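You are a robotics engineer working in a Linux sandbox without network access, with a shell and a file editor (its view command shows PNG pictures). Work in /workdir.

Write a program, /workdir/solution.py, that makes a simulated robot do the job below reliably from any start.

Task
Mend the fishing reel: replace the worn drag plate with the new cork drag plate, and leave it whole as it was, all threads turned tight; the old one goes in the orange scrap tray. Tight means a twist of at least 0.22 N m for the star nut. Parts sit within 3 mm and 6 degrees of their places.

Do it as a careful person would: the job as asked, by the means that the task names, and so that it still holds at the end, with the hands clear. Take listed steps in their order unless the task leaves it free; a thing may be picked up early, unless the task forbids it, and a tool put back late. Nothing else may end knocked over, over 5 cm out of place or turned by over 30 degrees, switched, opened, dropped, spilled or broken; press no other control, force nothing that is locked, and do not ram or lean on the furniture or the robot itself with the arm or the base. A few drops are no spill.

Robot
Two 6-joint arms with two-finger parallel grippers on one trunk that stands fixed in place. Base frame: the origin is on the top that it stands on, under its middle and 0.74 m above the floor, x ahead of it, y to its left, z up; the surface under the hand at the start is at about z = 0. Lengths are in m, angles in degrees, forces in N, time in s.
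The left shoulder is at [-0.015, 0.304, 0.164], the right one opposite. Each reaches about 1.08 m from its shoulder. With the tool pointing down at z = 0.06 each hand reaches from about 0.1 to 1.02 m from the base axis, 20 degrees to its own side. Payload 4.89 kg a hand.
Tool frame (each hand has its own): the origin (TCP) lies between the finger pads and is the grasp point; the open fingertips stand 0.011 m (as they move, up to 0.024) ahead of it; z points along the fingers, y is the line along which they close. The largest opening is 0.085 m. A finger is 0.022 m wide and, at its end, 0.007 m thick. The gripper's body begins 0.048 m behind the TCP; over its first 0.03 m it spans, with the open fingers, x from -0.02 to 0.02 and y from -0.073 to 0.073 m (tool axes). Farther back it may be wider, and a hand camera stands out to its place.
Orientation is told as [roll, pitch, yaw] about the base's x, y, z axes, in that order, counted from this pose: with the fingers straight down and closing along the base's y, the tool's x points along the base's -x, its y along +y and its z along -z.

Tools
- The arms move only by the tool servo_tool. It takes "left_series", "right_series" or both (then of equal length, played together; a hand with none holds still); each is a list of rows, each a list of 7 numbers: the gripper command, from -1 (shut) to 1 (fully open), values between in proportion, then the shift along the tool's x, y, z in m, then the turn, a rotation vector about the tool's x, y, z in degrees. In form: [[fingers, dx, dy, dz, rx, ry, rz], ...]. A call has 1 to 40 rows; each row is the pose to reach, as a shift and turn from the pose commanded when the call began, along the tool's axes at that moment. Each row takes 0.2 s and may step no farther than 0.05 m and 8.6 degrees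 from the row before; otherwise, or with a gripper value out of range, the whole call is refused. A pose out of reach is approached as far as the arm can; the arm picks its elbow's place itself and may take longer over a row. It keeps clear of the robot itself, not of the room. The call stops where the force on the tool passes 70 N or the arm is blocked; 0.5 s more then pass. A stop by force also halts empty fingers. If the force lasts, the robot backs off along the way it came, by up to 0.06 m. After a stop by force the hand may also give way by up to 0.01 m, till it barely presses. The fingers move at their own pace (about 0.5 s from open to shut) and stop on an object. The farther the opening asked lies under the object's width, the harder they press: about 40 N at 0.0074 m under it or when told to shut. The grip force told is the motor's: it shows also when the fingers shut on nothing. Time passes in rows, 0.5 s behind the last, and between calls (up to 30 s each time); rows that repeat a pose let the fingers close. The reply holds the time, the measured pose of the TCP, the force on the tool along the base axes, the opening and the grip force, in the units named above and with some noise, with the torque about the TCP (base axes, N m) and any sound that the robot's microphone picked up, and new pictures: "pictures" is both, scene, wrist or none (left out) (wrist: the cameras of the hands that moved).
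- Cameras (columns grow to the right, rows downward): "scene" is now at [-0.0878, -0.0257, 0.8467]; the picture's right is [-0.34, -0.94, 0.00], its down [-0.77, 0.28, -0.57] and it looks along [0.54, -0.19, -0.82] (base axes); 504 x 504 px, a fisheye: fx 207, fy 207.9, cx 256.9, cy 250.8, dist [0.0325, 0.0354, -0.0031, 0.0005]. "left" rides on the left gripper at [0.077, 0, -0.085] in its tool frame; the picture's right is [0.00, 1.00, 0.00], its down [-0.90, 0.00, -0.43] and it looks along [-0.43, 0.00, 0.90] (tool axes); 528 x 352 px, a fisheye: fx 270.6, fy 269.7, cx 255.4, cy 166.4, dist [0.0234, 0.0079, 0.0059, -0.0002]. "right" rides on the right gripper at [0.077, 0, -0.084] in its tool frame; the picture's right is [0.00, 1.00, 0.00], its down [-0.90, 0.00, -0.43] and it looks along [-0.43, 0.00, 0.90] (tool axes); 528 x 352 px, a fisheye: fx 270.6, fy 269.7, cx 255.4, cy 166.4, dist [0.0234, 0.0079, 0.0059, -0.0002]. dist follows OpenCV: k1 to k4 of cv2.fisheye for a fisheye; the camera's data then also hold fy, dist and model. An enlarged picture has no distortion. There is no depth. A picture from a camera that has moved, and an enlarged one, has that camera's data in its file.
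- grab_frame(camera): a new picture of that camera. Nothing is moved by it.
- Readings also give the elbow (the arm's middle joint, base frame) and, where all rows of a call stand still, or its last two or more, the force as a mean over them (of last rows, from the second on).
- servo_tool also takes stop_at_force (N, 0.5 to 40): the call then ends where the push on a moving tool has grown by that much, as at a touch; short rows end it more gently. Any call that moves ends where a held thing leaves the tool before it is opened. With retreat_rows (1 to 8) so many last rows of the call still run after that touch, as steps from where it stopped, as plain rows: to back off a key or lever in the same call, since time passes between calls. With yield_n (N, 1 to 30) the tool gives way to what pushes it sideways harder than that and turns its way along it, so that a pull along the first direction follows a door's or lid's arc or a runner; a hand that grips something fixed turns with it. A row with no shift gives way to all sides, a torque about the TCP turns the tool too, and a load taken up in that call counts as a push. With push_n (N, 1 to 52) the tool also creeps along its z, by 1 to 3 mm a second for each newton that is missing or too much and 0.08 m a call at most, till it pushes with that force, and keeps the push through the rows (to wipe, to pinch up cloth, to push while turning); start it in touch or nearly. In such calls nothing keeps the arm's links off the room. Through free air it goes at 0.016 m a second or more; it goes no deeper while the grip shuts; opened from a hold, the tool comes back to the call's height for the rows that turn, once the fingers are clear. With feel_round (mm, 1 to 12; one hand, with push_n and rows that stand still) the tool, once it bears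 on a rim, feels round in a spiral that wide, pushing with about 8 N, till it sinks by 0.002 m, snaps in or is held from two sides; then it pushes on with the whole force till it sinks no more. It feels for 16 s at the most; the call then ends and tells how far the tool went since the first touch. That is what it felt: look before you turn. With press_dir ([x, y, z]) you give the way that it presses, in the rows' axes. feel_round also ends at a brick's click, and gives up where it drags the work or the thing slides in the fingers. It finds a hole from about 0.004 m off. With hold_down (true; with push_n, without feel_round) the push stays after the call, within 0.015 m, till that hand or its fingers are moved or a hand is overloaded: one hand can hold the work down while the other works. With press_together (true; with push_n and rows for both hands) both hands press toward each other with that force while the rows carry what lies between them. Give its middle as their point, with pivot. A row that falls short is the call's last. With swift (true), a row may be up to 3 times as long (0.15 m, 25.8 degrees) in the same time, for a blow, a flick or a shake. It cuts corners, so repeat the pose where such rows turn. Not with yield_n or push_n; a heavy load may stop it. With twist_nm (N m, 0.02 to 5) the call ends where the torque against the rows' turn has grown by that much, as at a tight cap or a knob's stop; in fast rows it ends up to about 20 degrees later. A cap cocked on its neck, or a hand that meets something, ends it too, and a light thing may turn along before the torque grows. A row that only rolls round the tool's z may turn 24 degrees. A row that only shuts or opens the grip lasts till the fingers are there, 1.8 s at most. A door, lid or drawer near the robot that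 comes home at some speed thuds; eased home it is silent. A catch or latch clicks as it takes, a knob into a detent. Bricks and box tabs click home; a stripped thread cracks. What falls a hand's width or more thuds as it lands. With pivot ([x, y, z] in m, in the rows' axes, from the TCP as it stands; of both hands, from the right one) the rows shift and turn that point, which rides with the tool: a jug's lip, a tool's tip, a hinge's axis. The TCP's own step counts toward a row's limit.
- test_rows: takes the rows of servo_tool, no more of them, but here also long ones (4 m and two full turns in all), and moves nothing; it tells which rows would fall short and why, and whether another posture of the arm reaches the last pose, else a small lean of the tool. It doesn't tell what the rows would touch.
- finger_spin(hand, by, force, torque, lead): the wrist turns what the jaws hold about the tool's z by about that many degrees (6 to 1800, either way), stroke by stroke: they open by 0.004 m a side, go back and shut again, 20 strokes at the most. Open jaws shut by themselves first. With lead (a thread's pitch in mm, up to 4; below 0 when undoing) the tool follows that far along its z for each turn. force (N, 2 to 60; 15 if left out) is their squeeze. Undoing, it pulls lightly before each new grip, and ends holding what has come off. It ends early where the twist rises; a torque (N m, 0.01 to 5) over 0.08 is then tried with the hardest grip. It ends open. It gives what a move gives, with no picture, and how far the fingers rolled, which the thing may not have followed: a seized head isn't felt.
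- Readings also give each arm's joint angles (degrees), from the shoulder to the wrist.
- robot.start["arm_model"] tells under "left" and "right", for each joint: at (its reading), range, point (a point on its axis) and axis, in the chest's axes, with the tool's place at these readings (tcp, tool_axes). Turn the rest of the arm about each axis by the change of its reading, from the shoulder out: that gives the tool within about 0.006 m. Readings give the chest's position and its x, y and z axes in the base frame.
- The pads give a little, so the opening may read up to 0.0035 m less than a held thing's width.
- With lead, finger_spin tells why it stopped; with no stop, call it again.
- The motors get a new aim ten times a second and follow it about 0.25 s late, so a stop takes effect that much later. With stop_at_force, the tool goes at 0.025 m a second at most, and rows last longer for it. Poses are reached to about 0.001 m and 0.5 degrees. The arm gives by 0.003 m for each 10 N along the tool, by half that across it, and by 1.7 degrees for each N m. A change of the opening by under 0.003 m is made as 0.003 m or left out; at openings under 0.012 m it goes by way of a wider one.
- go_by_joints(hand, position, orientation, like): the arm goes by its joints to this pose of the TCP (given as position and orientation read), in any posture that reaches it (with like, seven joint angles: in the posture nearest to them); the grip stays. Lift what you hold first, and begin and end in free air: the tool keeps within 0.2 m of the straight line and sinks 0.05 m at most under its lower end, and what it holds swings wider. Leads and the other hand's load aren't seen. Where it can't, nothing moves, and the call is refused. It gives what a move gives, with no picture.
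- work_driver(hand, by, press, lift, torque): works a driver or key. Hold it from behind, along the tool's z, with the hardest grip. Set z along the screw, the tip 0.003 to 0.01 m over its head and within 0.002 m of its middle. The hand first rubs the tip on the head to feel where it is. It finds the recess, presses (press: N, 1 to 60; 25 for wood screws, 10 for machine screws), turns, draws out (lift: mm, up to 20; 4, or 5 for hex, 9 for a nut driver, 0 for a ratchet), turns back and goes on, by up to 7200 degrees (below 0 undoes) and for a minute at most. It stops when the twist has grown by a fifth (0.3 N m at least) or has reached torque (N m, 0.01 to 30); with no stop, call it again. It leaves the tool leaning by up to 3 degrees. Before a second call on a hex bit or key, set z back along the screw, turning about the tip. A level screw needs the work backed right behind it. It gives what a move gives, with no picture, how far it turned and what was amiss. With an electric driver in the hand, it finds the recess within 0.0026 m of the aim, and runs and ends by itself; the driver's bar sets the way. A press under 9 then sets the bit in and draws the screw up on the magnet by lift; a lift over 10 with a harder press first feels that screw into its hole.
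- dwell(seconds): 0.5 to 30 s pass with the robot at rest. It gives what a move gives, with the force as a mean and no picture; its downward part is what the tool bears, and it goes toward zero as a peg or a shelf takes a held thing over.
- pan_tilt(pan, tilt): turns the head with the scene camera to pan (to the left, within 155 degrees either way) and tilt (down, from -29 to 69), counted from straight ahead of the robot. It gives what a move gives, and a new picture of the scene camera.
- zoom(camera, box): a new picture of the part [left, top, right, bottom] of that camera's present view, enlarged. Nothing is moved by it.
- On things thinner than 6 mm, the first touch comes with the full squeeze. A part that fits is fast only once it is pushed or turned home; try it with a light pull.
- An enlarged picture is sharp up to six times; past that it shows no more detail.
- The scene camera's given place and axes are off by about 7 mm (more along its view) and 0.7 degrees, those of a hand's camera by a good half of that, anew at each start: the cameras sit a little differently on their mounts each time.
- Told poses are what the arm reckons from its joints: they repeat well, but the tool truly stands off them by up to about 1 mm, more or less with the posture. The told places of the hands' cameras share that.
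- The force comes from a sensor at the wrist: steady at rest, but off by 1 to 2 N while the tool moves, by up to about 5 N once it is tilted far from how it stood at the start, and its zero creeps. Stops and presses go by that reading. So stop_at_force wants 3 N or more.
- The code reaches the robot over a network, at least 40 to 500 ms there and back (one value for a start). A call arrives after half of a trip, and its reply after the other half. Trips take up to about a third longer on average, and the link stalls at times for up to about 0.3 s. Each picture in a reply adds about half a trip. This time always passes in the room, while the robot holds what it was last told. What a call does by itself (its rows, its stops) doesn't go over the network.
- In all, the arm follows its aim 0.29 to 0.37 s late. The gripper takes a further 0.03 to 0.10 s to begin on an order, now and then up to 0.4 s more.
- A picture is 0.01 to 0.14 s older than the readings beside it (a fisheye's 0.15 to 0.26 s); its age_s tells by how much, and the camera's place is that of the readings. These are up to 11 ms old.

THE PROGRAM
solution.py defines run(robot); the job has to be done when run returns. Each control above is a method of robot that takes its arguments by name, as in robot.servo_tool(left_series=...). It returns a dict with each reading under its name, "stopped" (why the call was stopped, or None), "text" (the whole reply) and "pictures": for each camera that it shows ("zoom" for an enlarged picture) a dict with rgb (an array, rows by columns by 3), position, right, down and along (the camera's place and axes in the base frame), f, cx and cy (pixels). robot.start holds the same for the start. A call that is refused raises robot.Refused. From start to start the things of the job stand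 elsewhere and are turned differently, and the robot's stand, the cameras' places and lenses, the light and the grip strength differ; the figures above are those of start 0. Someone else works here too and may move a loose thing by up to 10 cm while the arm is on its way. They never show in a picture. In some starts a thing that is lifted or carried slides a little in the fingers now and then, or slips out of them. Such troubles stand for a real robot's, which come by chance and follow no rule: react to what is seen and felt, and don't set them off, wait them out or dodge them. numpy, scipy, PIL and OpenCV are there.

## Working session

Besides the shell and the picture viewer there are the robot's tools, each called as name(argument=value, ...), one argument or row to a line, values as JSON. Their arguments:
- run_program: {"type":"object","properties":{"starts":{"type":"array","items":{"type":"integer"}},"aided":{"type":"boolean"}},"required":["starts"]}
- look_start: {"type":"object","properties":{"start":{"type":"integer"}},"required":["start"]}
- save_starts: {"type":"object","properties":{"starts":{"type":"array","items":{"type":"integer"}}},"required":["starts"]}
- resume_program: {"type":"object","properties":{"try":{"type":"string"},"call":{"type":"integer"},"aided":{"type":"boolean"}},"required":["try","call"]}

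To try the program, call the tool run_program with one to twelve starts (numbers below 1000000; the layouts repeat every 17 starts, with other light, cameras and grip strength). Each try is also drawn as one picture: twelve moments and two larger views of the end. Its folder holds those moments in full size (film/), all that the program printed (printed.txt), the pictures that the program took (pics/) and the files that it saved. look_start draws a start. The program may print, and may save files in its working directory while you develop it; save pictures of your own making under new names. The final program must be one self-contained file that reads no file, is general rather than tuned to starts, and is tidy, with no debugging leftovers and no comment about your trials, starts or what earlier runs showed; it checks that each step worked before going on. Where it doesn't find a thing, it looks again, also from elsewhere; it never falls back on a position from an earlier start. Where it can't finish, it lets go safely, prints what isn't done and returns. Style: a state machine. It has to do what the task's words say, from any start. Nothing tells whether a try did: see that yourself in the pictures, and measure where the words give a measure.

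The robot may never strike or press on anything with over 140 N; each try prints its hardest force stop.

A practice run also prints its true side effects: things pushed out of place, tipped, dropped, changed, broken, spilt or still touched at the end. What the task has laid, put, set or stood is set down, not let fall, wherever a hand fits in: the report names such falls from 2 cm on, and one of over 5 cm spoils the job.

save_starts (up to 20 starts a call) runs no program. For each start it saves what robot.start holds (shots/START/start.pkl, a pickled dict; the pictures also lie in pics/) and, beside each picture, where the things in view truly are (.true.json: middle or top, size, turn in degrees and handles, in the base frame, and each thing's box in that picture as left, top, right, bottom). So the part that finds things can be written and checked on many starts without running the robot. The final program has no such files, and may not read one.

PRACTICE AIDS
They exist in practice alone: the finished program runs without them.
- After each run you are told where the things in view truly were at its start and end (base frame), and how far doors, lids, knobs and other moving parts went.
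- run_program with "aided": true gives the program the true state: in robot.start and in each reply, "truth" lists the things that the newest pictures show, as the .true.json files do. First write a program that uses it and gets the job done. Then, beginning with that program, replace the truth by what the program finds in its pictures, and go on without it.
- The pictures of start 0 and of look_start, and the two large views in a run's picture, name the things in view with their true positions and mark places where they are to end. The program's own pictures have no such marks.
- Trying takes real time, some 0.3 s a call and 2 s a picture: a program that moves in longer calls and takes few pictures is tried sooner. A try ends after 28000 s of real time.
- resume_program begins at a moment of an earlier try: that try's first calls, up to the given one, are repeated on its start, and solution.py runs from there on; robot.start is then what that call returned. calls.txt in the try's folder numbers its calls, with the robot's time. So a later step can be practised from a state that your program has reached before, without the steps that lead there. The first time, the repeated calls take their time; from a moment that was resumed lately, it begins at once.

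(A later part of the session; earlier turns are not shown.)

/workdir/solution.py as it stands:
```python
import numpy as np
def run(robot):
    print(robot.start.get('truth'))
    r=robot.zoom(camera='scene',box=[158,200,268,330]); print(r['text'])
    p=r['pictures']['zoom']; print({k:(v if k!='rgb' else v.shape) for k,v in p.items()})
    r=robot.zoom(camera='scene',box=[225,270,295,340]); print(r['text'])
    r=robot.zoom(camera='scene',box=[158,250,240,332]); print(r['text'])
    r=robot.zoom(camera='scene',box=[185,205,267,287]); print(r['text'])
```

View /workdir/pics/z.png

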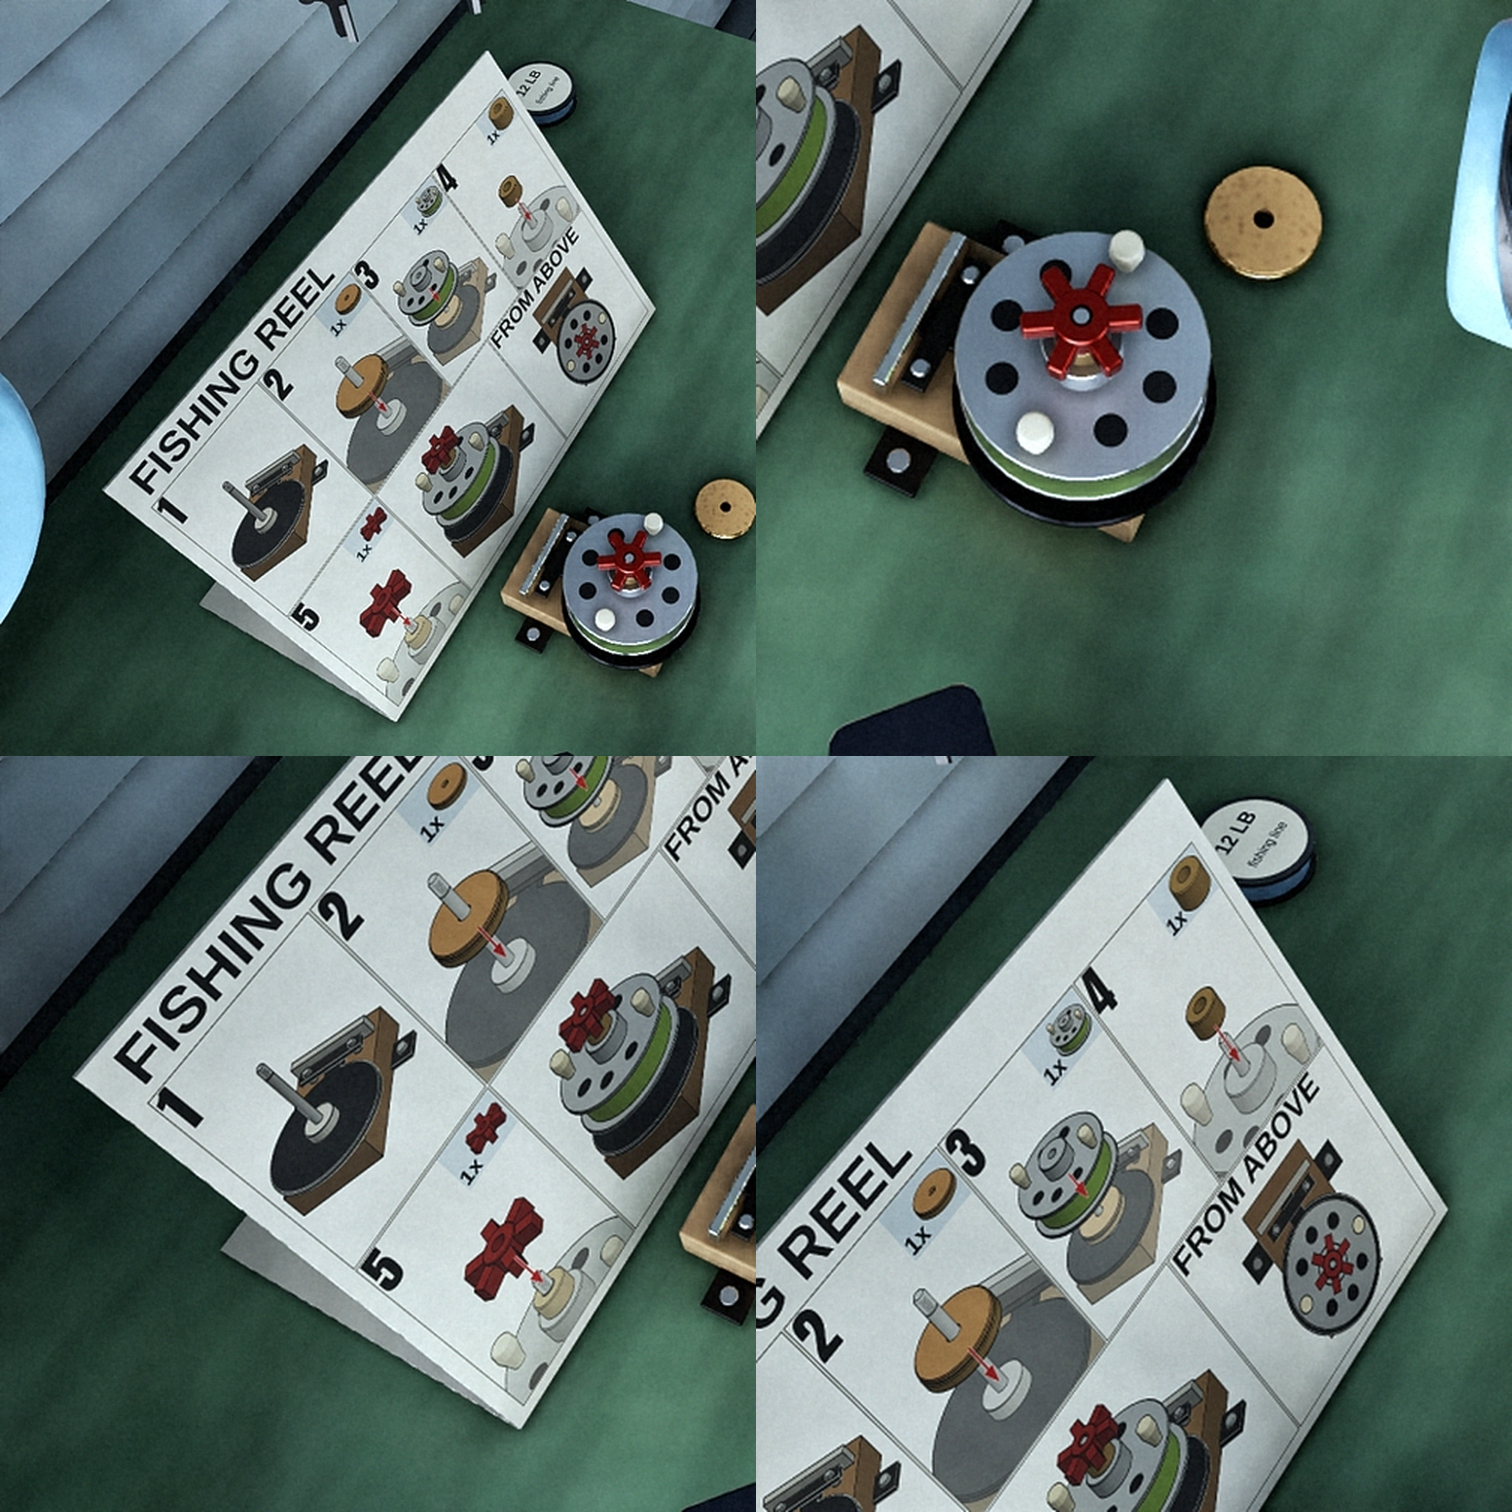

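```bash
mkdir -p /workdir/dev; cd /workdir; cat > dev/base.py <<'EOF'
import numpy as np, cv2, pickle
from scipy.spatial.transform import Rotation as Rot
R0=np.diag([-1.,1.,-1.])
def rpy2R(o): return Rot.from_euler('xyz',o,degrees=True).as_matrix()@R0
def yawR(y): return rpy2R([0,0,y])
def project(p,X):
    X=np.atleast_2d(X)-p['position']
    x,y,z=X@p['right'],X@p['down'],X@p['along']
    if p.get('model')=='fisheye':
        r=np.hypot(x,y); th=np.arctan2(r,z); k=p['dist']
        d=th*(1+k[0]*th**2+k[1]*th**4+k[2]*th**6+k[3]*th**8)/np.maximum(r,1e-12)
        return np.c_[p['cx']+p['f']*x*d,p['cy']+p['fy']*y*d]
    return np.c_[p['cx']+p['f']*x/z,p['cy']+p.get('fy',p['f'])*y/z]
class Bot:
    def __init__(s,robot):
        s.r=robot; s.last=robot.start; s.grip={h:float(np.clip(robot.start[h+'_grip_width']/0.085*2-1,-1,1)) for h in('left','right')}
        for h in s.grip:
            if robot.start[h+'_finger_force']>5: s.grip[h]=-1
        s.cams=dict(robot.start.get('pictures',{}))
        s.log=[]
    def take(s,r):
        if 'right_position' in r: s.last=r
        for c,p in r.get('pictures',{}).items():
            if c!='zoom': s.cams[c]=p
        return r
    def pose(s,h): return np.array(s.last[h+'_position']),rpy2R(s.last[h+'_orientation'])
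    def show(s,h,tag=''):
        l=s.last; print(tag,'t',l['t'],l[h+'_position'],l[h+'_orientation'],'F',l[h+'_ft_force'],'T',l[h+'_ft_torque'],'w',l[h+'_grip_width'],l[h+'_finger_force'],'q',l[h+'_joint angles'],l['stopped'])
    def rows(s,h,P,R,step=0.04,turn=8,hold=1):
        p,Rc=s.pose(h); d=Rc.T@(np.array(P)-p); rv=Rot.from_matrix(Rc.T@R).as_rotvec(degrees=True)
        n=int(max(1,np.ceil(np.linalg.norm(d)/step),np.ceil(np.linalg.norm(rv)/turn)))
        rows=[[s.grip[h],*(d*k/n),*(rv*k/n)] for k in range(1,n+1)]
        return [[float(x) for x in r] for r in rows+[rows[-1]]*hold]
    def move(s,h,P,R=None,step=0.04,turn=8,hold=1,pictures='none',**kw):
        if R is None: R=s.pose(h)[1]
        return s.take(s.r.servo_tool(**{h+'_series':s.rows(h,P,R,step,turn,hold)},pictures=pictures,**kw))
    def jaw(s,h,w,n=2):
        s.grip[h]=float(np.clip(w/0.085*2-1,-1,1))
        return s.take(s.r.servo_tool(**{h+'_series':[[s.grip[h],0,0,0,0,0,0]]*n},pictures='none'))
    def frame(s,c):
        return s.take(s.r.grab_frame(camera=c))['pictures'][c]
    def zoom(s,c,uv,half):
        u,v=uv; a=1.5 if c!='scene' else 1
        p=s.r.zoom(camera=c,box=[int(u-half*a),int(v-half),int(u+half*a),int(v+half)])['pictures']['zoom']
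        return p
def truth(robot,name):
    for t in robot.start['truth']:
        if t['name']==name: return t
EOF
cat > dev/e1.py <<'EOF'
def run(robot):
    b=Bot(robot); h='right'
    c=np.array(truth(robot,'star nut')['centre'])
    b.move(h,[0.35,-0.25,0.33],yawR(30)); b.show(h)
    r=b.move(h,[c[0],c[1],0.25],yawR(45),pictures='both'); b.show(h); print(r['text'])
    b.move(h,[c[0],c[1],0.15],yawR(45),pictures='wrist'); b.show(h)
    p=b.cams[h]; uv=project(p,c)[0]; b.zoom(h,uv,60); 
    b.move(h,[c[0],c[1],0.15],yawR(135),pictures='wrist'); b.show(h)
    p=b.cams[h]; uv=project(p,c)[0]; b.zoom(h,uv,60); 
    b.move(h,[c[0],c[1],0.15],yawR(-45),pictures='wrist'); b.show(h)
    p=b.cams[h]; uv=project(p,c)[0]; b.zoom(h,uv,60); 
    n=np.array(truth(robot,'new cork drag plate')['centre'])
    b.move(h,[n[0],n[1],0.15],yawR(-30)); b.show(h)
    b.move(h,[n[0],n[1],0.06],yawR(-30),pictures='wrist'); b.show(h)
    p=b.cams[h]; uv=project(p,n)[0]; b.zoom(h,uv,60); 
EOF
cat dev/base.py dev/e1.py > solution.py
```

```text
(no output)
```

run_program(
  starts=[0],
  aided=true,
)

```text
start 0: the program ran to its end; ended at 17 s after 11 calls; force stops 0; side effects: none; picture: runs/004_start0/film.png
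truly, at the start (base frame, m): new cork drag plate middle [0.234, -0.204, 0.005], turned 114.0 degrees; reel spool middle [0.18, -0.102, 0.072], turned -45.0 degrees; brass collar middle [0.18, -0.102, 0.097], turned -45.0 degrees; star nut middle [0.18, -0.102, 0.109], turned -45.0 degrees; scrap top [0.364, -0.412, 0.004], turned -47.0 degrees; reel leaflet middle [0.37, 0.003, 0.133], turned -47.0 degrees; blue fishing line spool middle [0.742, -0.191, 0.011], turned -45.0 degrees; orange scrap tray middle [0.364, -0.412, 0.01], turned -47.0 degrees
truly, at the end (base frame, m): new cork drag plate middle [0.234, -0.204, 0.005], turned 114.0 degrees; reel spool middle [0.18, -0.102, 0.072], turned -45.0 degrees; brass collar middle [0.18, -0.102, 0.097], turned -45.0 degrees; star nut middle [0.18, -0.102, 0.109], turned -45.0 degrees; scrap top [0.364, -0.412, 0.004], turned -47.0 degrees; reel leaflet middle [0.37, 0.003, 0.133], turned -47.0 degrees; blue fishing line spool middle [0.742, -0.191, 0.011], turned -45.0 degrees; orange scrap tray middle [0.364, -0.412, 0.01], turned -47.0 degrees
 t 2.6 [0.3499, -0.2503, 0.3301] [0.0, 0.1, 29.9] F [-0.2, -0.2, 0.8] T [0.03, -0.03, 0.0] w 0.0852 0.1 q [6.9, -25.5, 0.0, 111.9, 86.3, 90.0, -23.1] None
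 t 4.9 [0.1795, -0.1018, 0.2499] [0.0, -0.2, 44.9] F [-0.4, -0.7, 0.6] T [0.13, -0.08, 0.01] w 0.0852 0.1 q [46.2, -24.4, 0.0, 123.1, 98.8, 90.0, 1.3] None
t: 4.9
left_position: [0.5571, -0.064, 0.3172]
left_orientation: [0.0, 0.0, 0.0]
left_ft_force: [0.0, -0.1, -0.1]
left_ft_torque: [0.01, 0.0, 0.01]
left_grip_width: 0.0852
left_finger_force: 0.0
left_joint angles: [33.1, 26.4, 0.0, 61.4, 87.8, 90.0, 33.1]
left_elbow: [0.215, 0.3109, 0.545]
right_position: [0.1795, -0.1018, 0.2499]
right_orientation: [0.0, -0.2, 44.9]
right_ft_force: [-0.4, -0.7, 0.6]
right_ft_torque: [0.13, -0.08, 0.01]
right_grip_width: 0.0852
right_finger_force: 0.1
right_joint angles: [46.2, -24.4, 0.0, 123.1, 98.8, 90.0, 1.3]
right_elbow: [-0.0668, -0.5421, 0.5509]
right joints allow a turn about the tool's z of: [170.0, -170.0]
chest position: [0.0001, 0.0, 0.1641]
chest axes: [[1.0, 0.0, 0.0], [0.0, 1.0, 0.0], [0.0, 0.0, 1.0]]
head pan, tilt: [-19.6, 55.2]
 t 6.8 [0.1801, -0.1023, 0.15] [-0.1, -0.1, 44.9] F [-0.2, -0.4, 0.7] T [0.07, -0.03, 0.01] w 0.0852 0.1 q [46.1, -19.2, 0.0, 135.5, 116.4, 90.1, 1.2] None
 t 10.6 [0.1802, -0.1021, 0.15] [0.1, 0.1, 135.3] F [-0.6, 0.4, 0.8] T [-0.04, -0.08, -0.01] w 0.0852 0.0 q [46.1, -19.0, 0.0, 135.3, 116.1, 90.1, -89.2] None
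 t 14.3 [0.1794, -0.1016, 0.15] [0.0, -0.1, -138.4] F [-0.1, -0.2, 0.3] T [0.05, -0.01, 0.02] w 0.0852 0.0 q [46.2, -19.0, 0.0, 135.3, 116.1, 90.0, -175.3] None
 t 15.7 [0.1794, -0.1016, 0.15] [0.0, -0.1, -138.0] F [-0.2, -0.2, 0.3] T [0.05, -0.02, 0.02] w 0.0852 0.1 q [46.2, -19.0, 0.0, 135.3, 116.1, 90.0, -175.7] None
 t 16.8 [0.1785, -0.1012, 0.1491] [0.4, 0.1, -138.0] F [0.0, 0.5, 0.5] T [-0.06, 0.0, 0.0] w 0.0852 0.0 q [46.8, -18.9, 0.0, 135.4, 116.6, 90.4, -175.2] None
```

```bash
cd /workdir; cat > dev/mont.py <<'EOF'
import sys,numpy as np
from PIL import Image, ImageDraw
def mont(fs,out,cols=3,w=528):
    ims=[]
    for f in fs:
        im=Image.open(f).convert('RGB'); im=im.resize((w,int(im.height*w/im.width)),Image.LANCZOS)
        ImageDraw.Draw(im).text((3,3),f.split('/')[-1] if len({x.split('/')[1] for x in fs})==1 else f,fill=(255,255,0)); ims.append(im)
    rows=[ims[i:i+cols] for i in range(0,len(ims),cols)]
    H=sum(max(i.height for i in r) for r in rows); M=Image.new('RGB',(w*min(cols,len(ims)),H)); y=0
    for r in rows:
        for k,i in enumerate(r): M.paste(i,(k*w,y))
        y+=max(i.height for i in r)
    M.save(out)
if __name__=='__main__':
    mont(sys.argv[3:],'pics/m.png',int(sys.argv[1]),int(sys.argv[2]))
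EOF
ls runs/004_start0/pics; python3 dev/mont.py 2 700 runs/004_start0/pics/00[2-7]_{right,zoom}.png 2>&1 | tail -1;  python3 dev/mont.py 2 700 $(ls runs/004_start0/pics/00[1-7]_*.png | grep -v -e scene -e left | head -6)
```

```text
000_left.json
000_left.png
000_right.json
000_right.png
000_scene.json
000_scene.png
002_right.json
002_right.png
002_scene.json
002_scene.png
003_right.json
003_right.png
004_zoom.json
004_zoom.png
005_right.json
005_right.png
007_zoom.json
007_zoom.png
008_right.json
008_right.png
009_zoom.json
009_zoom.png
012_right.json
012_right.png
013_zoom.json
013_zoom.png
```

View /workdir/pics/m.png

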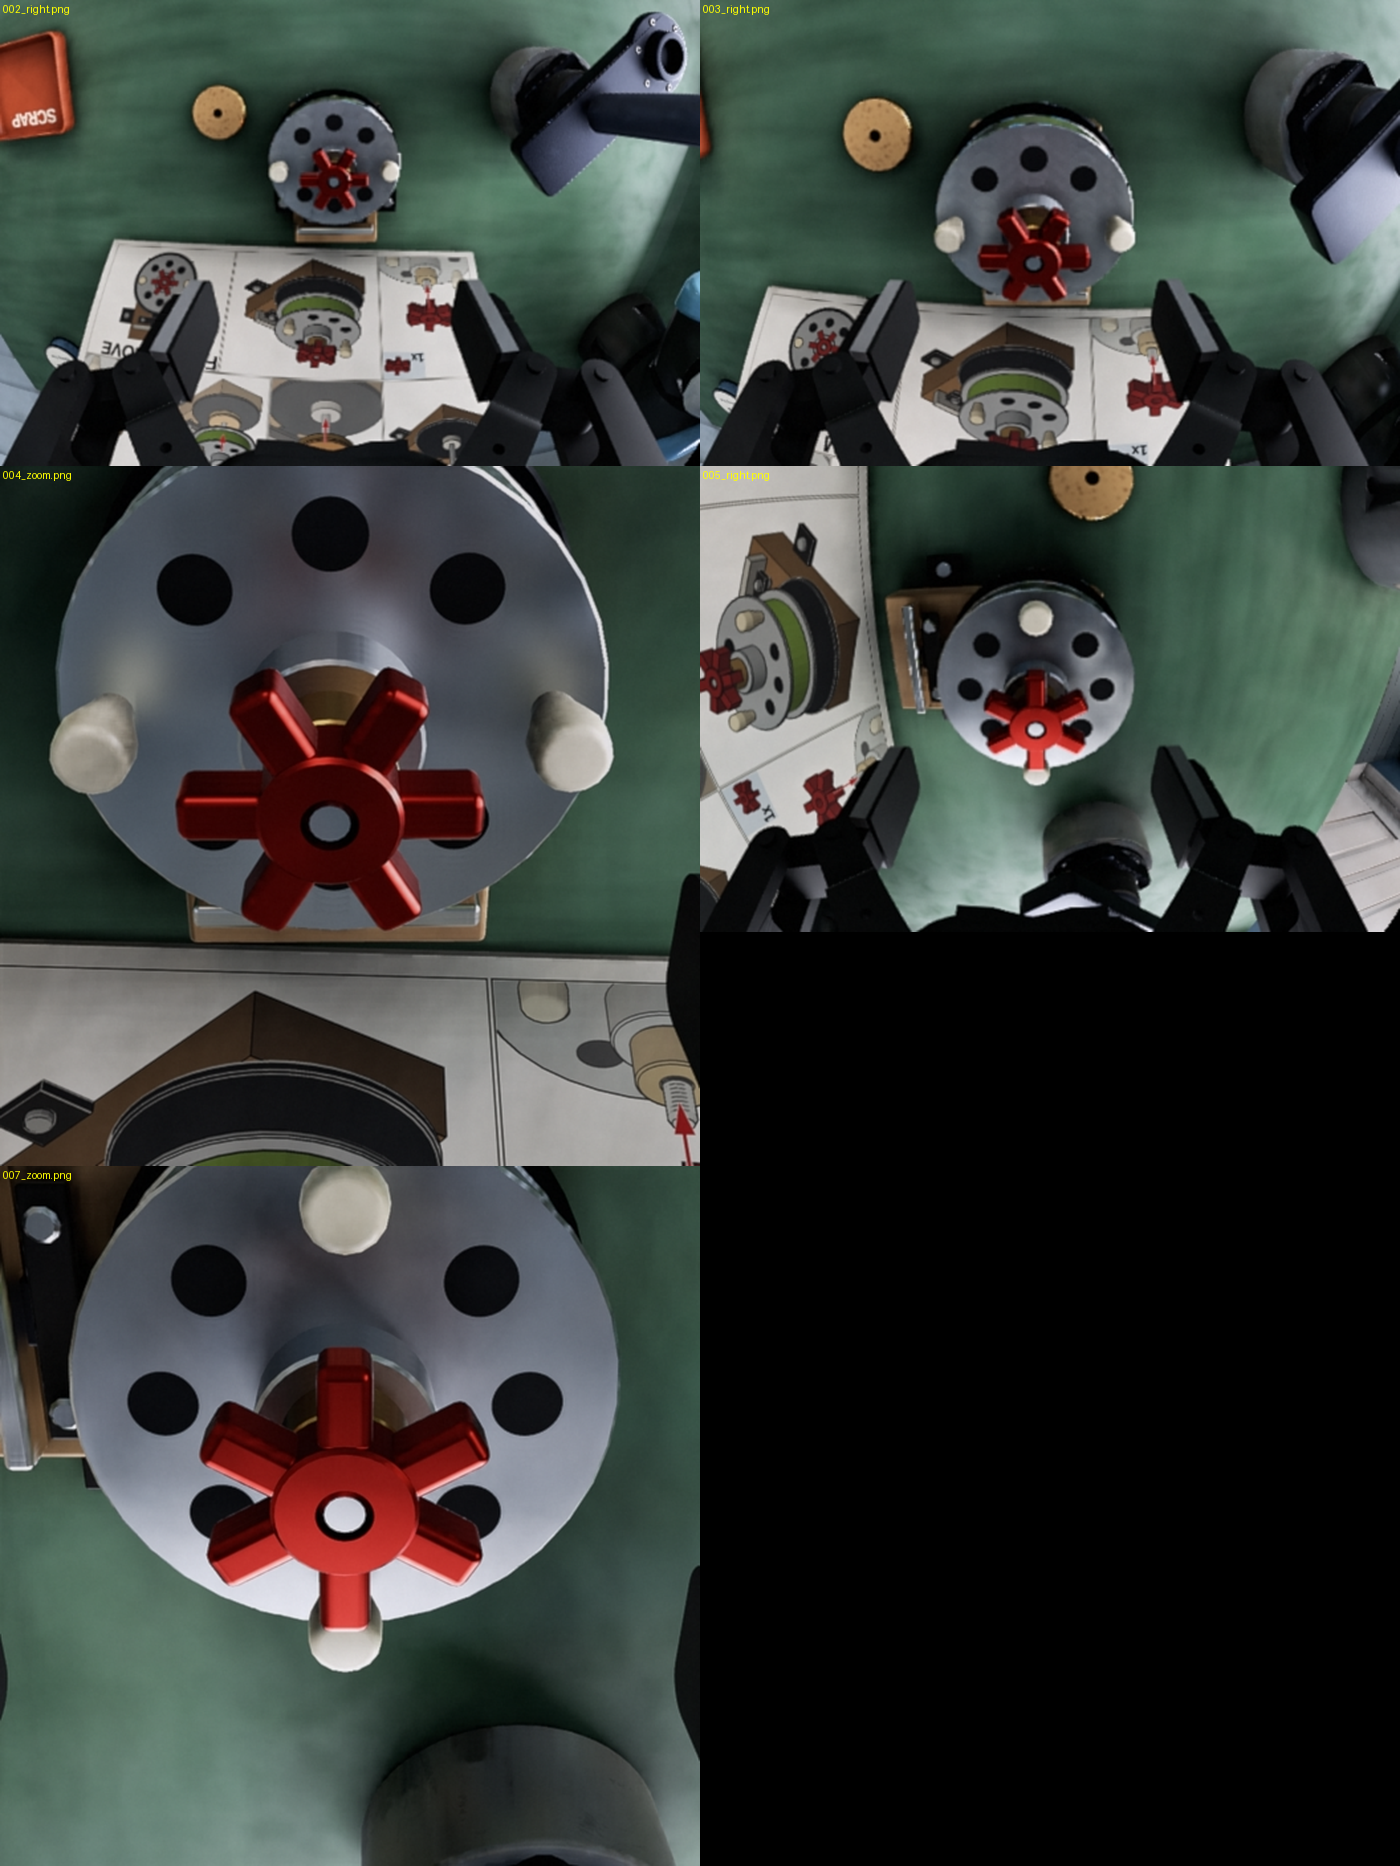

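View /workdir/runs/004_start0/film.png

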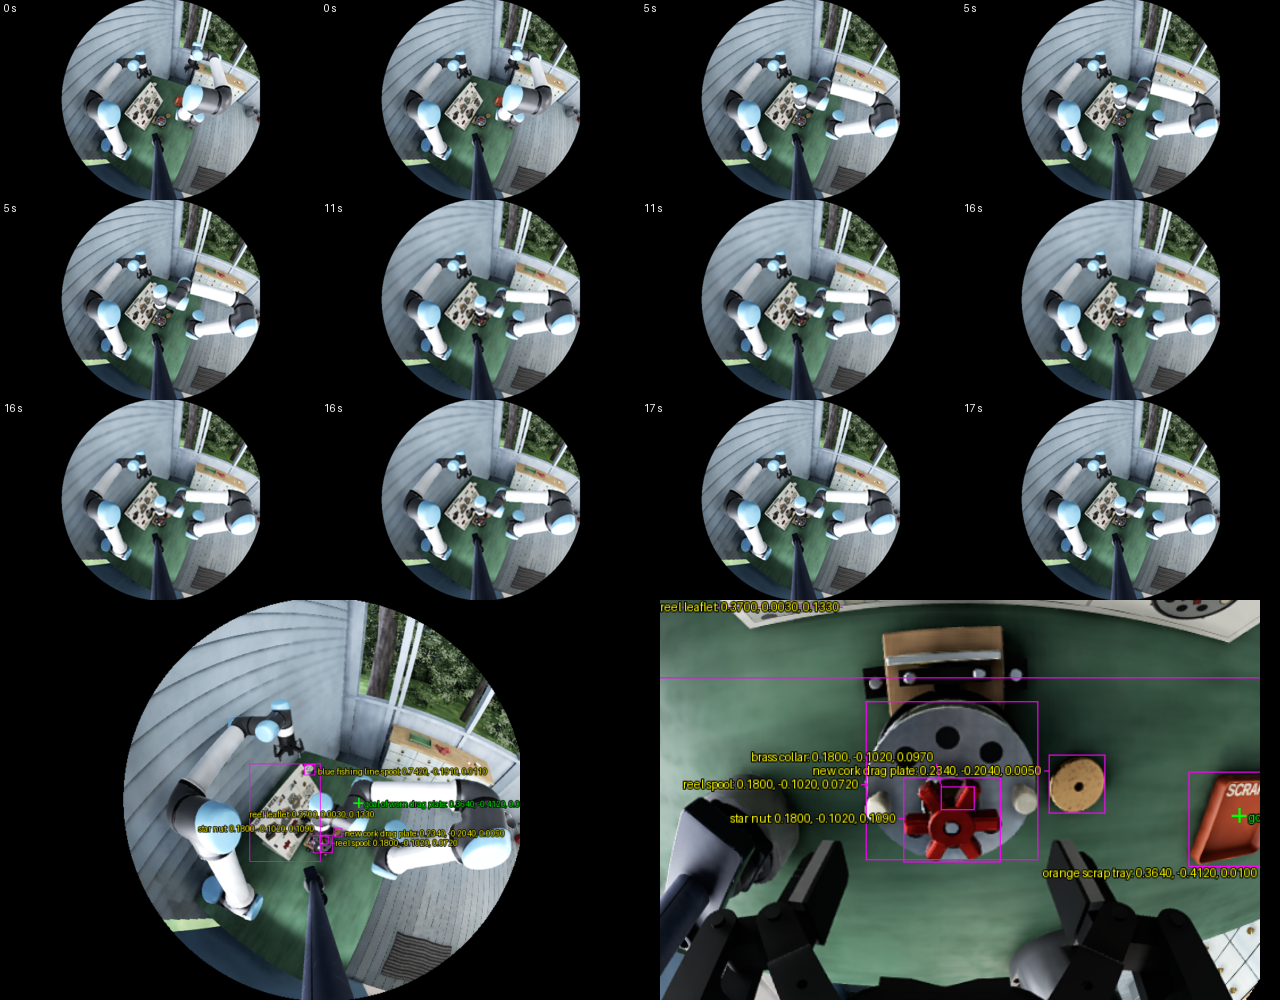

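```bash
cd /workdir; cat >> dev/base.py <<'EOF'
def tip(w): return 0.011+np.sqrt(0.0575**2-(0.037-(0.0854-w)/2)**2)-0.044
def short(r,h='right'):
    return '\n'.join(l for l in r['text'].split('\n') if not l.startswith(('left_' if h=='right' else 'right_','chest','head',h+'_elbow',h+'_joint')))
EOF
cat > dev/e2.py <<'EOF'
def run(robot):
    b=Bot(robot); h='right'
    c=np.array(truth(robot,'star nut')['centre'])
    b.move(h,[0.35,-0.25,0.33],yawR(30)); b.show(h)
    b.move(h,[c[0],c[1],0.2],yawR(75)); b.show(h)
    b.jaw(h,0.058)
    b.move(h,[c[0],c[1],0.14],yawR(75)); b.show(h)
    b.move(h,[c[0],c[1],0.1265],yawR(75),pictures='wrist'); b.show(h)
    b.jaw(h,0.041,3); b.show(h)
    p=b.frame(h); uv=project(p,c)[0]; b.zoom(h,uv,70); 
    r=b.take(robot.finger_spin(hand=h,by=-360,force=30,torque=1.0,lead=-1.0)); print(short(r)); print({k:v for k,v in r.items() if not k.startswith(('left','right','text','truth','pictures'))})
    p=b.frame(h); uv=project(p,c)[0]; b.zoom(h,uv,70); 
EOF
cat dev/base.py dev/e2.py > solution.py
```

```text
(no output)
```

run_program(
  starts=[0],
  aided=true,
)

```text
start 0: the program ran to its end; ended at 51 s after 11 calls; force stops 0; side effects: none; picture: runs/005_start0/film.png
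truly, at the start (base frame, m): new cork drag plate middle [0.234, -0.204, 0.005], turned 114.0 degrees; reel spool middle [0.18, -0.102, 0.072], turned -45.0 degrees; brass collar middle [0.18, -0.102, 0.097], turned -45.0 degrees; star nut middle [0.18, -0.102, 0.109], turned -45.0 degrees; scrap top [0.364, -0.412, 0.004], turned -47.0 degrees; reel leaflet middle [0.37, 0.003, 0.133], turned -47.0 degrees; blue fishing line spool middle [0.742, -0.191, 0.011], turned -45.0 degrees; orange scrap tray middle [0.364, -0.412, 0.01], turned -47.0 degrees
truly, at the end (base frame, m): new cork drag plate middle [0.234, -0.204, 0.005], turned 114.0 degrees; reel spool middle [0.18, -0.102, 0.073], turned -45.0 degrees; brass collar middle [0.18, -0.102, 0.097], turned -45.0 degrees; star nut middle [0.18, -0.102, 0.11], turned -45.0 degrees; scrap top [0.364, -0.412, 0.004], turned -47.0 degrees; reel leaflet middle [0.37, 0.003, 0.133], turned -47.0 degrees; blue fishing line spool middle [0.742, -0.191, 0.011], turned -45.0 degrees; orange scrap tray middle [0.364, -0.412, 0.01], turned -47.0 degrees
 t 2.6 [0.3499, -0.2503, 0.3301] [0.0, 0.1, 29.9] F [-0.2, -0.2, 0.8] T [0.03, -0.03, 0.0] w 0.0852 0.1 q [6.9, -25.5, 0.0, 111.9, 86.3, 90.0, -23.1] None
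 t 5.1 [0.1796, -0.1017, 0.1995] [0.0, -0.1, 74.9] F [-0.2, -0.7, 0.1] T [0.11, -0.05, 0.03] w 0.0852 0.1 q [46.2, -22.5, 0.0, 129.6, 107.2, 90.0, -28.7] None
 t 8.0 [0.1805, -0.1027, 0.14] [0.0, -0.1, 74.9] F [0.2, 0.2, 0.8] T [-0.03, 0.01, 0.01] w 0.058 0.1 q [45.9, -18.4, 0.0, 136.6, 118.3, 89.9, -29.0] None
 t 9.3 [0.1799, -0.1015, 0.1268] [0.0, -0.1, 75.4] F [-0.5, -0.2, 0.7] T [0.05, -0.05, 0.02] w 0.058 0.0 q [46.2, -16.9, 0.0, 137.9, 121.1, 89.9, -29.2] None
 t 11.3 [0.1808, -0.1015, 0.1273] [-0.1, 0.2, 75.4] F [3.3, -0.1, 0.5] T [-0.13, 0.01, 0.02] w 0.0439 18.1 q [46.2, -16.7, 0.0, 137.6, 120.8, 90.2, -29.1] None
t: 50.6
right_position: [0.1803, -0.1026, 0.1283]
right_orientation: [-0.4, 0.0, 75.2]
right_ft_force: [0.2, 0.0, 0.4]
right_mean force: [0.07, 0.04, 0.42]
right_ft_torque: [0.0, 0.02, 0.0]
right_grip_width: 0.0647
right_finger_force: 0.0
fingers rolled: -360.0
strokes: 4
{'stopped': None, 't': 50.6, 'chest position': [0.0001, 0.0, 0.1641], 'chest axes': [[1.0, 0.0, 0.0], [0.0, 1.0, 0.0], [0.0, 0.0, 1.0]], 'head pan, tilt': [-19.6, 55.2], 'fingers rolled': -360.0, 'strokes': 4}
```

```bash
cd /workdir; python3 dev/mont.py 2 600 $(ls runs/005_start0/pics/*.png | grep -v -e scene -e left -e 000_| tail -4)
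```

```text
(no output)
```

View /workdir/pics/m.png

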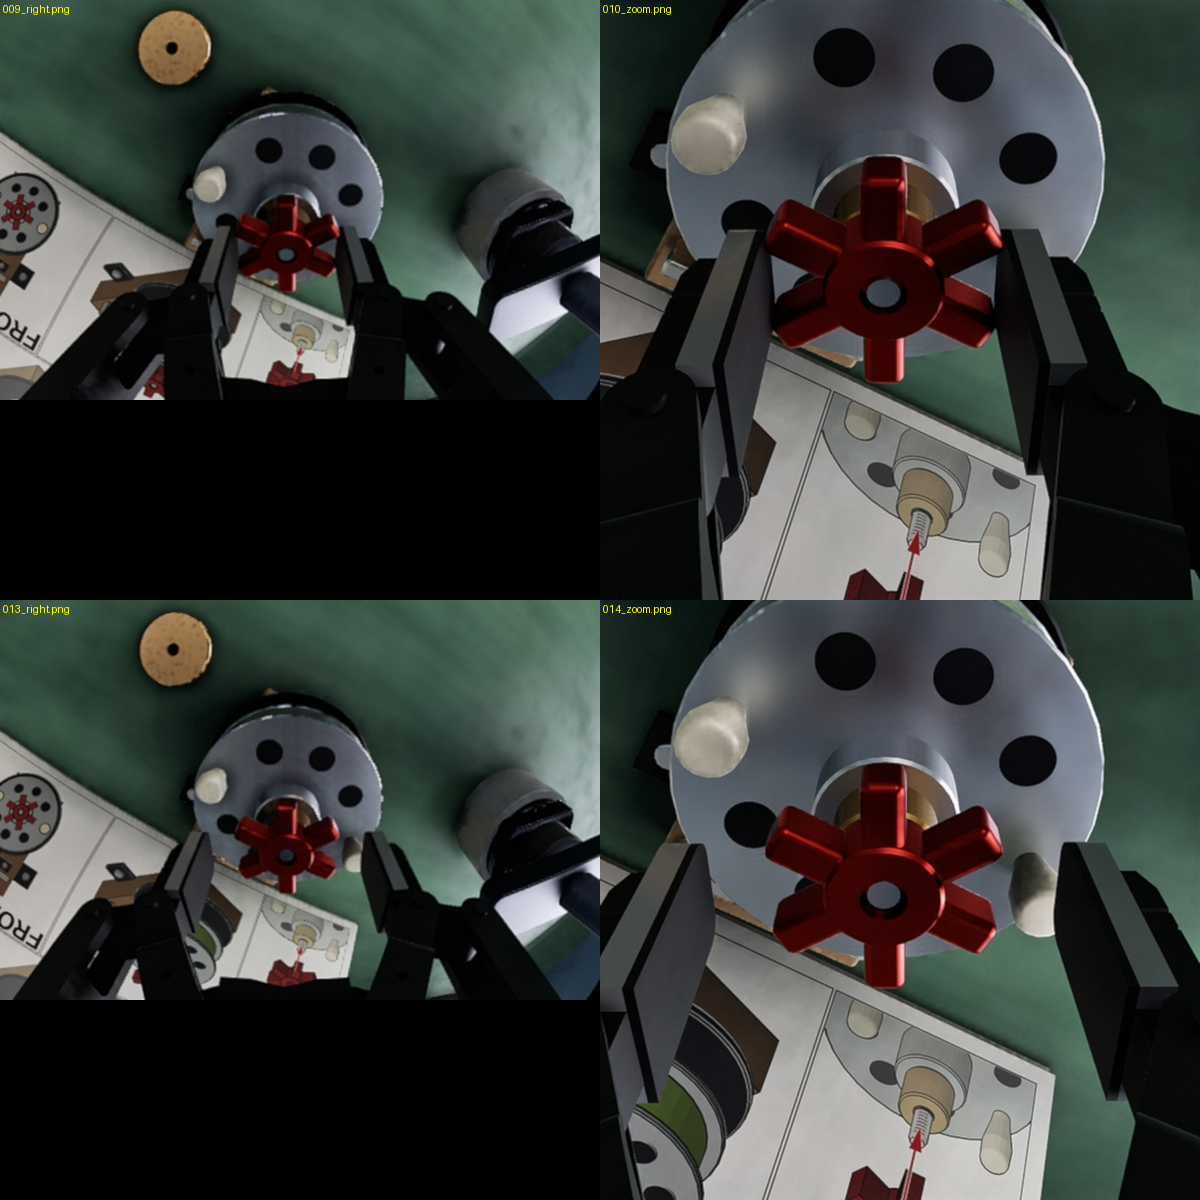

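```bash
cd /workdir; cat runs/005_start0/calls.txt; cat > dev/e3.py <<'EOF'
def run(robot):
    b=Bot(robot); h='right'
    c=np.array([0.18,-0.102,0.109])
    for i in range(12):
        r=b.take(robot.finger_spin(hand=h,by=-360,force=30,torque=1.0,lead=-1.0)); print(short(r).replace('\n',' | '))
        print([t['centre'] for t in r.get('truth',[]) if t['name']=='star nut'])
        if r['right_grip_width']<0.05: break
    p=b.frame(h); uv=project(p,c)[0]; b.zoom(h,uv,70); 
EOF
cat dev/base.py dev/e3.py > solution.py
```

```text
1 2.6 s servo_tool
2 5.1 s servo_tool
3 6.6 s servo_tool
4 8.0 s servo_tool
5 9.3 s servo_tool
6 11.3 s servo_tool
7 11.4 s grab_frame
8 11.7 s zoom
9 50.6 s finger_spin
10 50.8 s grab_frame
11 51.0 s zoom
```

resume_program(
  try="runs/005_start0",
  call=9,
  aided=true,
)

```text
start 0: the program ran to its end; ended at 258 s after 8 calls; force stops 0; side effects: rl nut is still touched; picture: runs/006_start0/film.png
truly, at the start (base frame, m): new cork drag plate middle [0.234, -0.204, 0.005], turned 114.0 degrees; reel spool middle [0.18, -0.102, 0.072], turned -45.0 degrees; brass collar middle [0.18, -0.102, 0.097], turned -45.0 degrees; star nut middle [0.18, -0.102, 0.109], turned -45.0 degrees; scrap top [0.364, -0.412, 0.004], turned -47.0 degrees; reel leaflet middle [0.37, 0.003, 0.133], turned -47.0 degrees; blue fishing line spool middle [0.742, -0.191, 0.011], turned -45.0 degrees; orange scrap tray middle [0.364, -0.412, 0.01], turned -47.0 degrees
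truly, at the end (base frame, m): new cork drag plate middle [0.234, -0.204, 0.005], turned 114.0 degrees; reel spool middle [0.18, -0.102, 0.073], turned -45.0 degrees; brass collar middle [0.18, -0.102, 0.097], turned -45.0 degrees; star nut middle [0.18, -0.103, 0.123], turned 74.0 degrees; scrap top [0.364, -0.412, 0.004], turned -47.0 degrees; reel leaflet middle [0.37, 0.003, 0.133], turned -47.0 degrees; blue fishing line spool middle [0.742, -0.191, 0.011], turned -45.0 degrees; orange scrap tray middle [0.364, -0.412, 0.01], turned -47.0 degrees
t: 89.3 | right_position: [0.1802, -0.1029, 0.1304] | right_orientation: [-0.8, -0.2, 74.9] | right_ft_force: [0.2, 0.6, 0.3] | right_mean force: [0.14, 0.29, 0.4] | right_ft_torque: [-0.07, 0.02, 0.0] | right_grip_width: 0.0647 | right_finger_force: 0.1 | fingers rolled: -360.0 | strokes: 4
[[0.18, -0.102, 0.111]]
t: 130.0 | right_position: [0.1805, -0.1027, 0.1323] | right_orientation: [-0.4, -0.6, 74.6] | right_ft_force: [0.2, -0.1, 0.3] | right_mean force: [0.12, -0.08, 0.15] | right_ft_torque: [0.01, 0.02, -0.02] | right_grip_width: 0.0647 | right_finger_force: 0.1 | fingers rolled: -360.0 | strokes: 4
[[0.18, -0.102, 0.113]]
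t: 169.6 | right_position: [0.1802, -0.1025, 0.1347] | right_orientation: [-0.2, -1.4, 74.5] | right_ft_force: [-0.1, 0.0, 0.3] | right_mean force: [-0.06, 0.03, 0.36] | right_ft_torque: [-0.01, -0.03, -0.01] | right_grip_width: 0.0647 | right_finger_force: 0.0 | fingers rolled: -360.0 | strokes: 4
[[0.18, -0.102, 0.114]]
t: 209.2 | right_position: [0.1804, -0.1034, 0.1359] | right_orientation: [0.8, -2.0, 74.0] | right_ft_force: [0.1, -0.4, 0.8] | right_mean force: [-0.15, -0.38, 0.91] | right_ft_torque: [0.04, 0.01, 0.0] | right_grip_width: 0.0647 | right_finger_force: 0.0 | fingers rolled: -360.0 | strokes: 4
[[0.18, -0.102, 0.115]]
t: 248.9 | right_position: [0.1809, -0.1036, 0.1365] | right_orientation: [2.4, -2.5, 74.1] | right_ft_force: [-0.5, 0.0, 1.0] | right_mean force: [-0.61, -0.06, 1.05] | right_ft_torque: [0.0, -0.11, 0.0] | right_grip_width: 0.0647 | right_finger_force: 0.2 | fingers rolled: -360.0 | strokes: 4
[[0.18, -0.102, 0.116]]
t: 257.9 | right_position: [0.1806, -0.1041, 0.1435] | right_orientation: [-3.3, -0.8, -165.8] | right_ft_force: [-0.1, -0.1, -0.6] | right_ft_torque: [0.04, -0.01, -0.02] | right_grip_width: 0.0439 | right_finger_force: 40.0 | fingers rolled: -120.0 | strokes: 2 | stopped: it has come off its thread and is still held
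[[0.18, -0.103, 0.123]]
```

```bash
cd /workdir; cat > dev/e4.py <<'EOF'
def run(robot):
    b=Bot(robot); h='right'
    P,R=b.pose(h)
    def go(P2,R2,hold=0,tag='',turn=8,**kw):
        nonlocal P,R
        d=R.T@(np.array(P2)-P); rv=Rot.from_matrix(R.T@R2).as_rotvec(degrees=True)
        n=int(max(1,np.ceil(np.linalg.norm(d)/0.045),np.ceil(np.linalg.norm(rv)/turn)))
        rows=[[1.0,*map(float,d*k/n),*map(float,rv*k/n)] for k in range(1,n+1)]
        t0=b.last['t']
        b.take(robot.servo_tool(right_series=rows+[rows[-1]]*hold,pictures='none',**kw)); P,R=np.array(P2),R2
        rep(tag+' n=%d dt=%.1f'%(n+hold,b.last['t']-t0))
    def rep(tag):
        p,r=b.pose(h); print(tag,np.round((p-P)*1000,1),np.round(Rot.from_matrix(r@R.T).as_rotvec(degrees=True),2),b.last[h+'_ft_force'],b.last['stopped'])
    c=np.array([0.25,-0.17,0.2])
    go([0.35,-0.25,0.33],yawR(30),0,'far'); b.take(robot.dwell(seconds=1)); rep('dwell')
    go(c,yawR(30),0,'c'); b.take(robot.dwell(seconds=1)); rep('dwell');b.take(robot.dwell(seconds=1)); rep('dwell')
    go(c,yawR(30),0,'same');go(c,yawR(30),2,'same')
    for k in range(1,5): go(c+[0.0003*k,0,0],yawR(30),0,'x+.3')
    for k in range(3,-1,-1): go(c+[0.0003*k,0,0],yawR(30),0,'x-.3')
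    go(c+[0,0,-0.02],yawR(30),0,'down');go(c+[0,0,-0.04],yawR(30),0,'down');go(c+[0,0,-0.02],yawR(30),0,'up');go(c,yawR(30),0,'up')
    go(c+[0,0,-0.02],yawR(30),2,'down');go(c,yawR(30),2,'up')
    go(c,yawR(150),0,'roll',24);go(c,yawR(30),0,'roll',24);go(c,yawR(-90),0,'roll',24);go(c,yawR(30),0,'roll',24)
    go(c,yawR(150),0,'roll swift',24,swift=True)
EOF
cat dev/base.py dev/e4.py > solution.py
```

```text
(no output)
```

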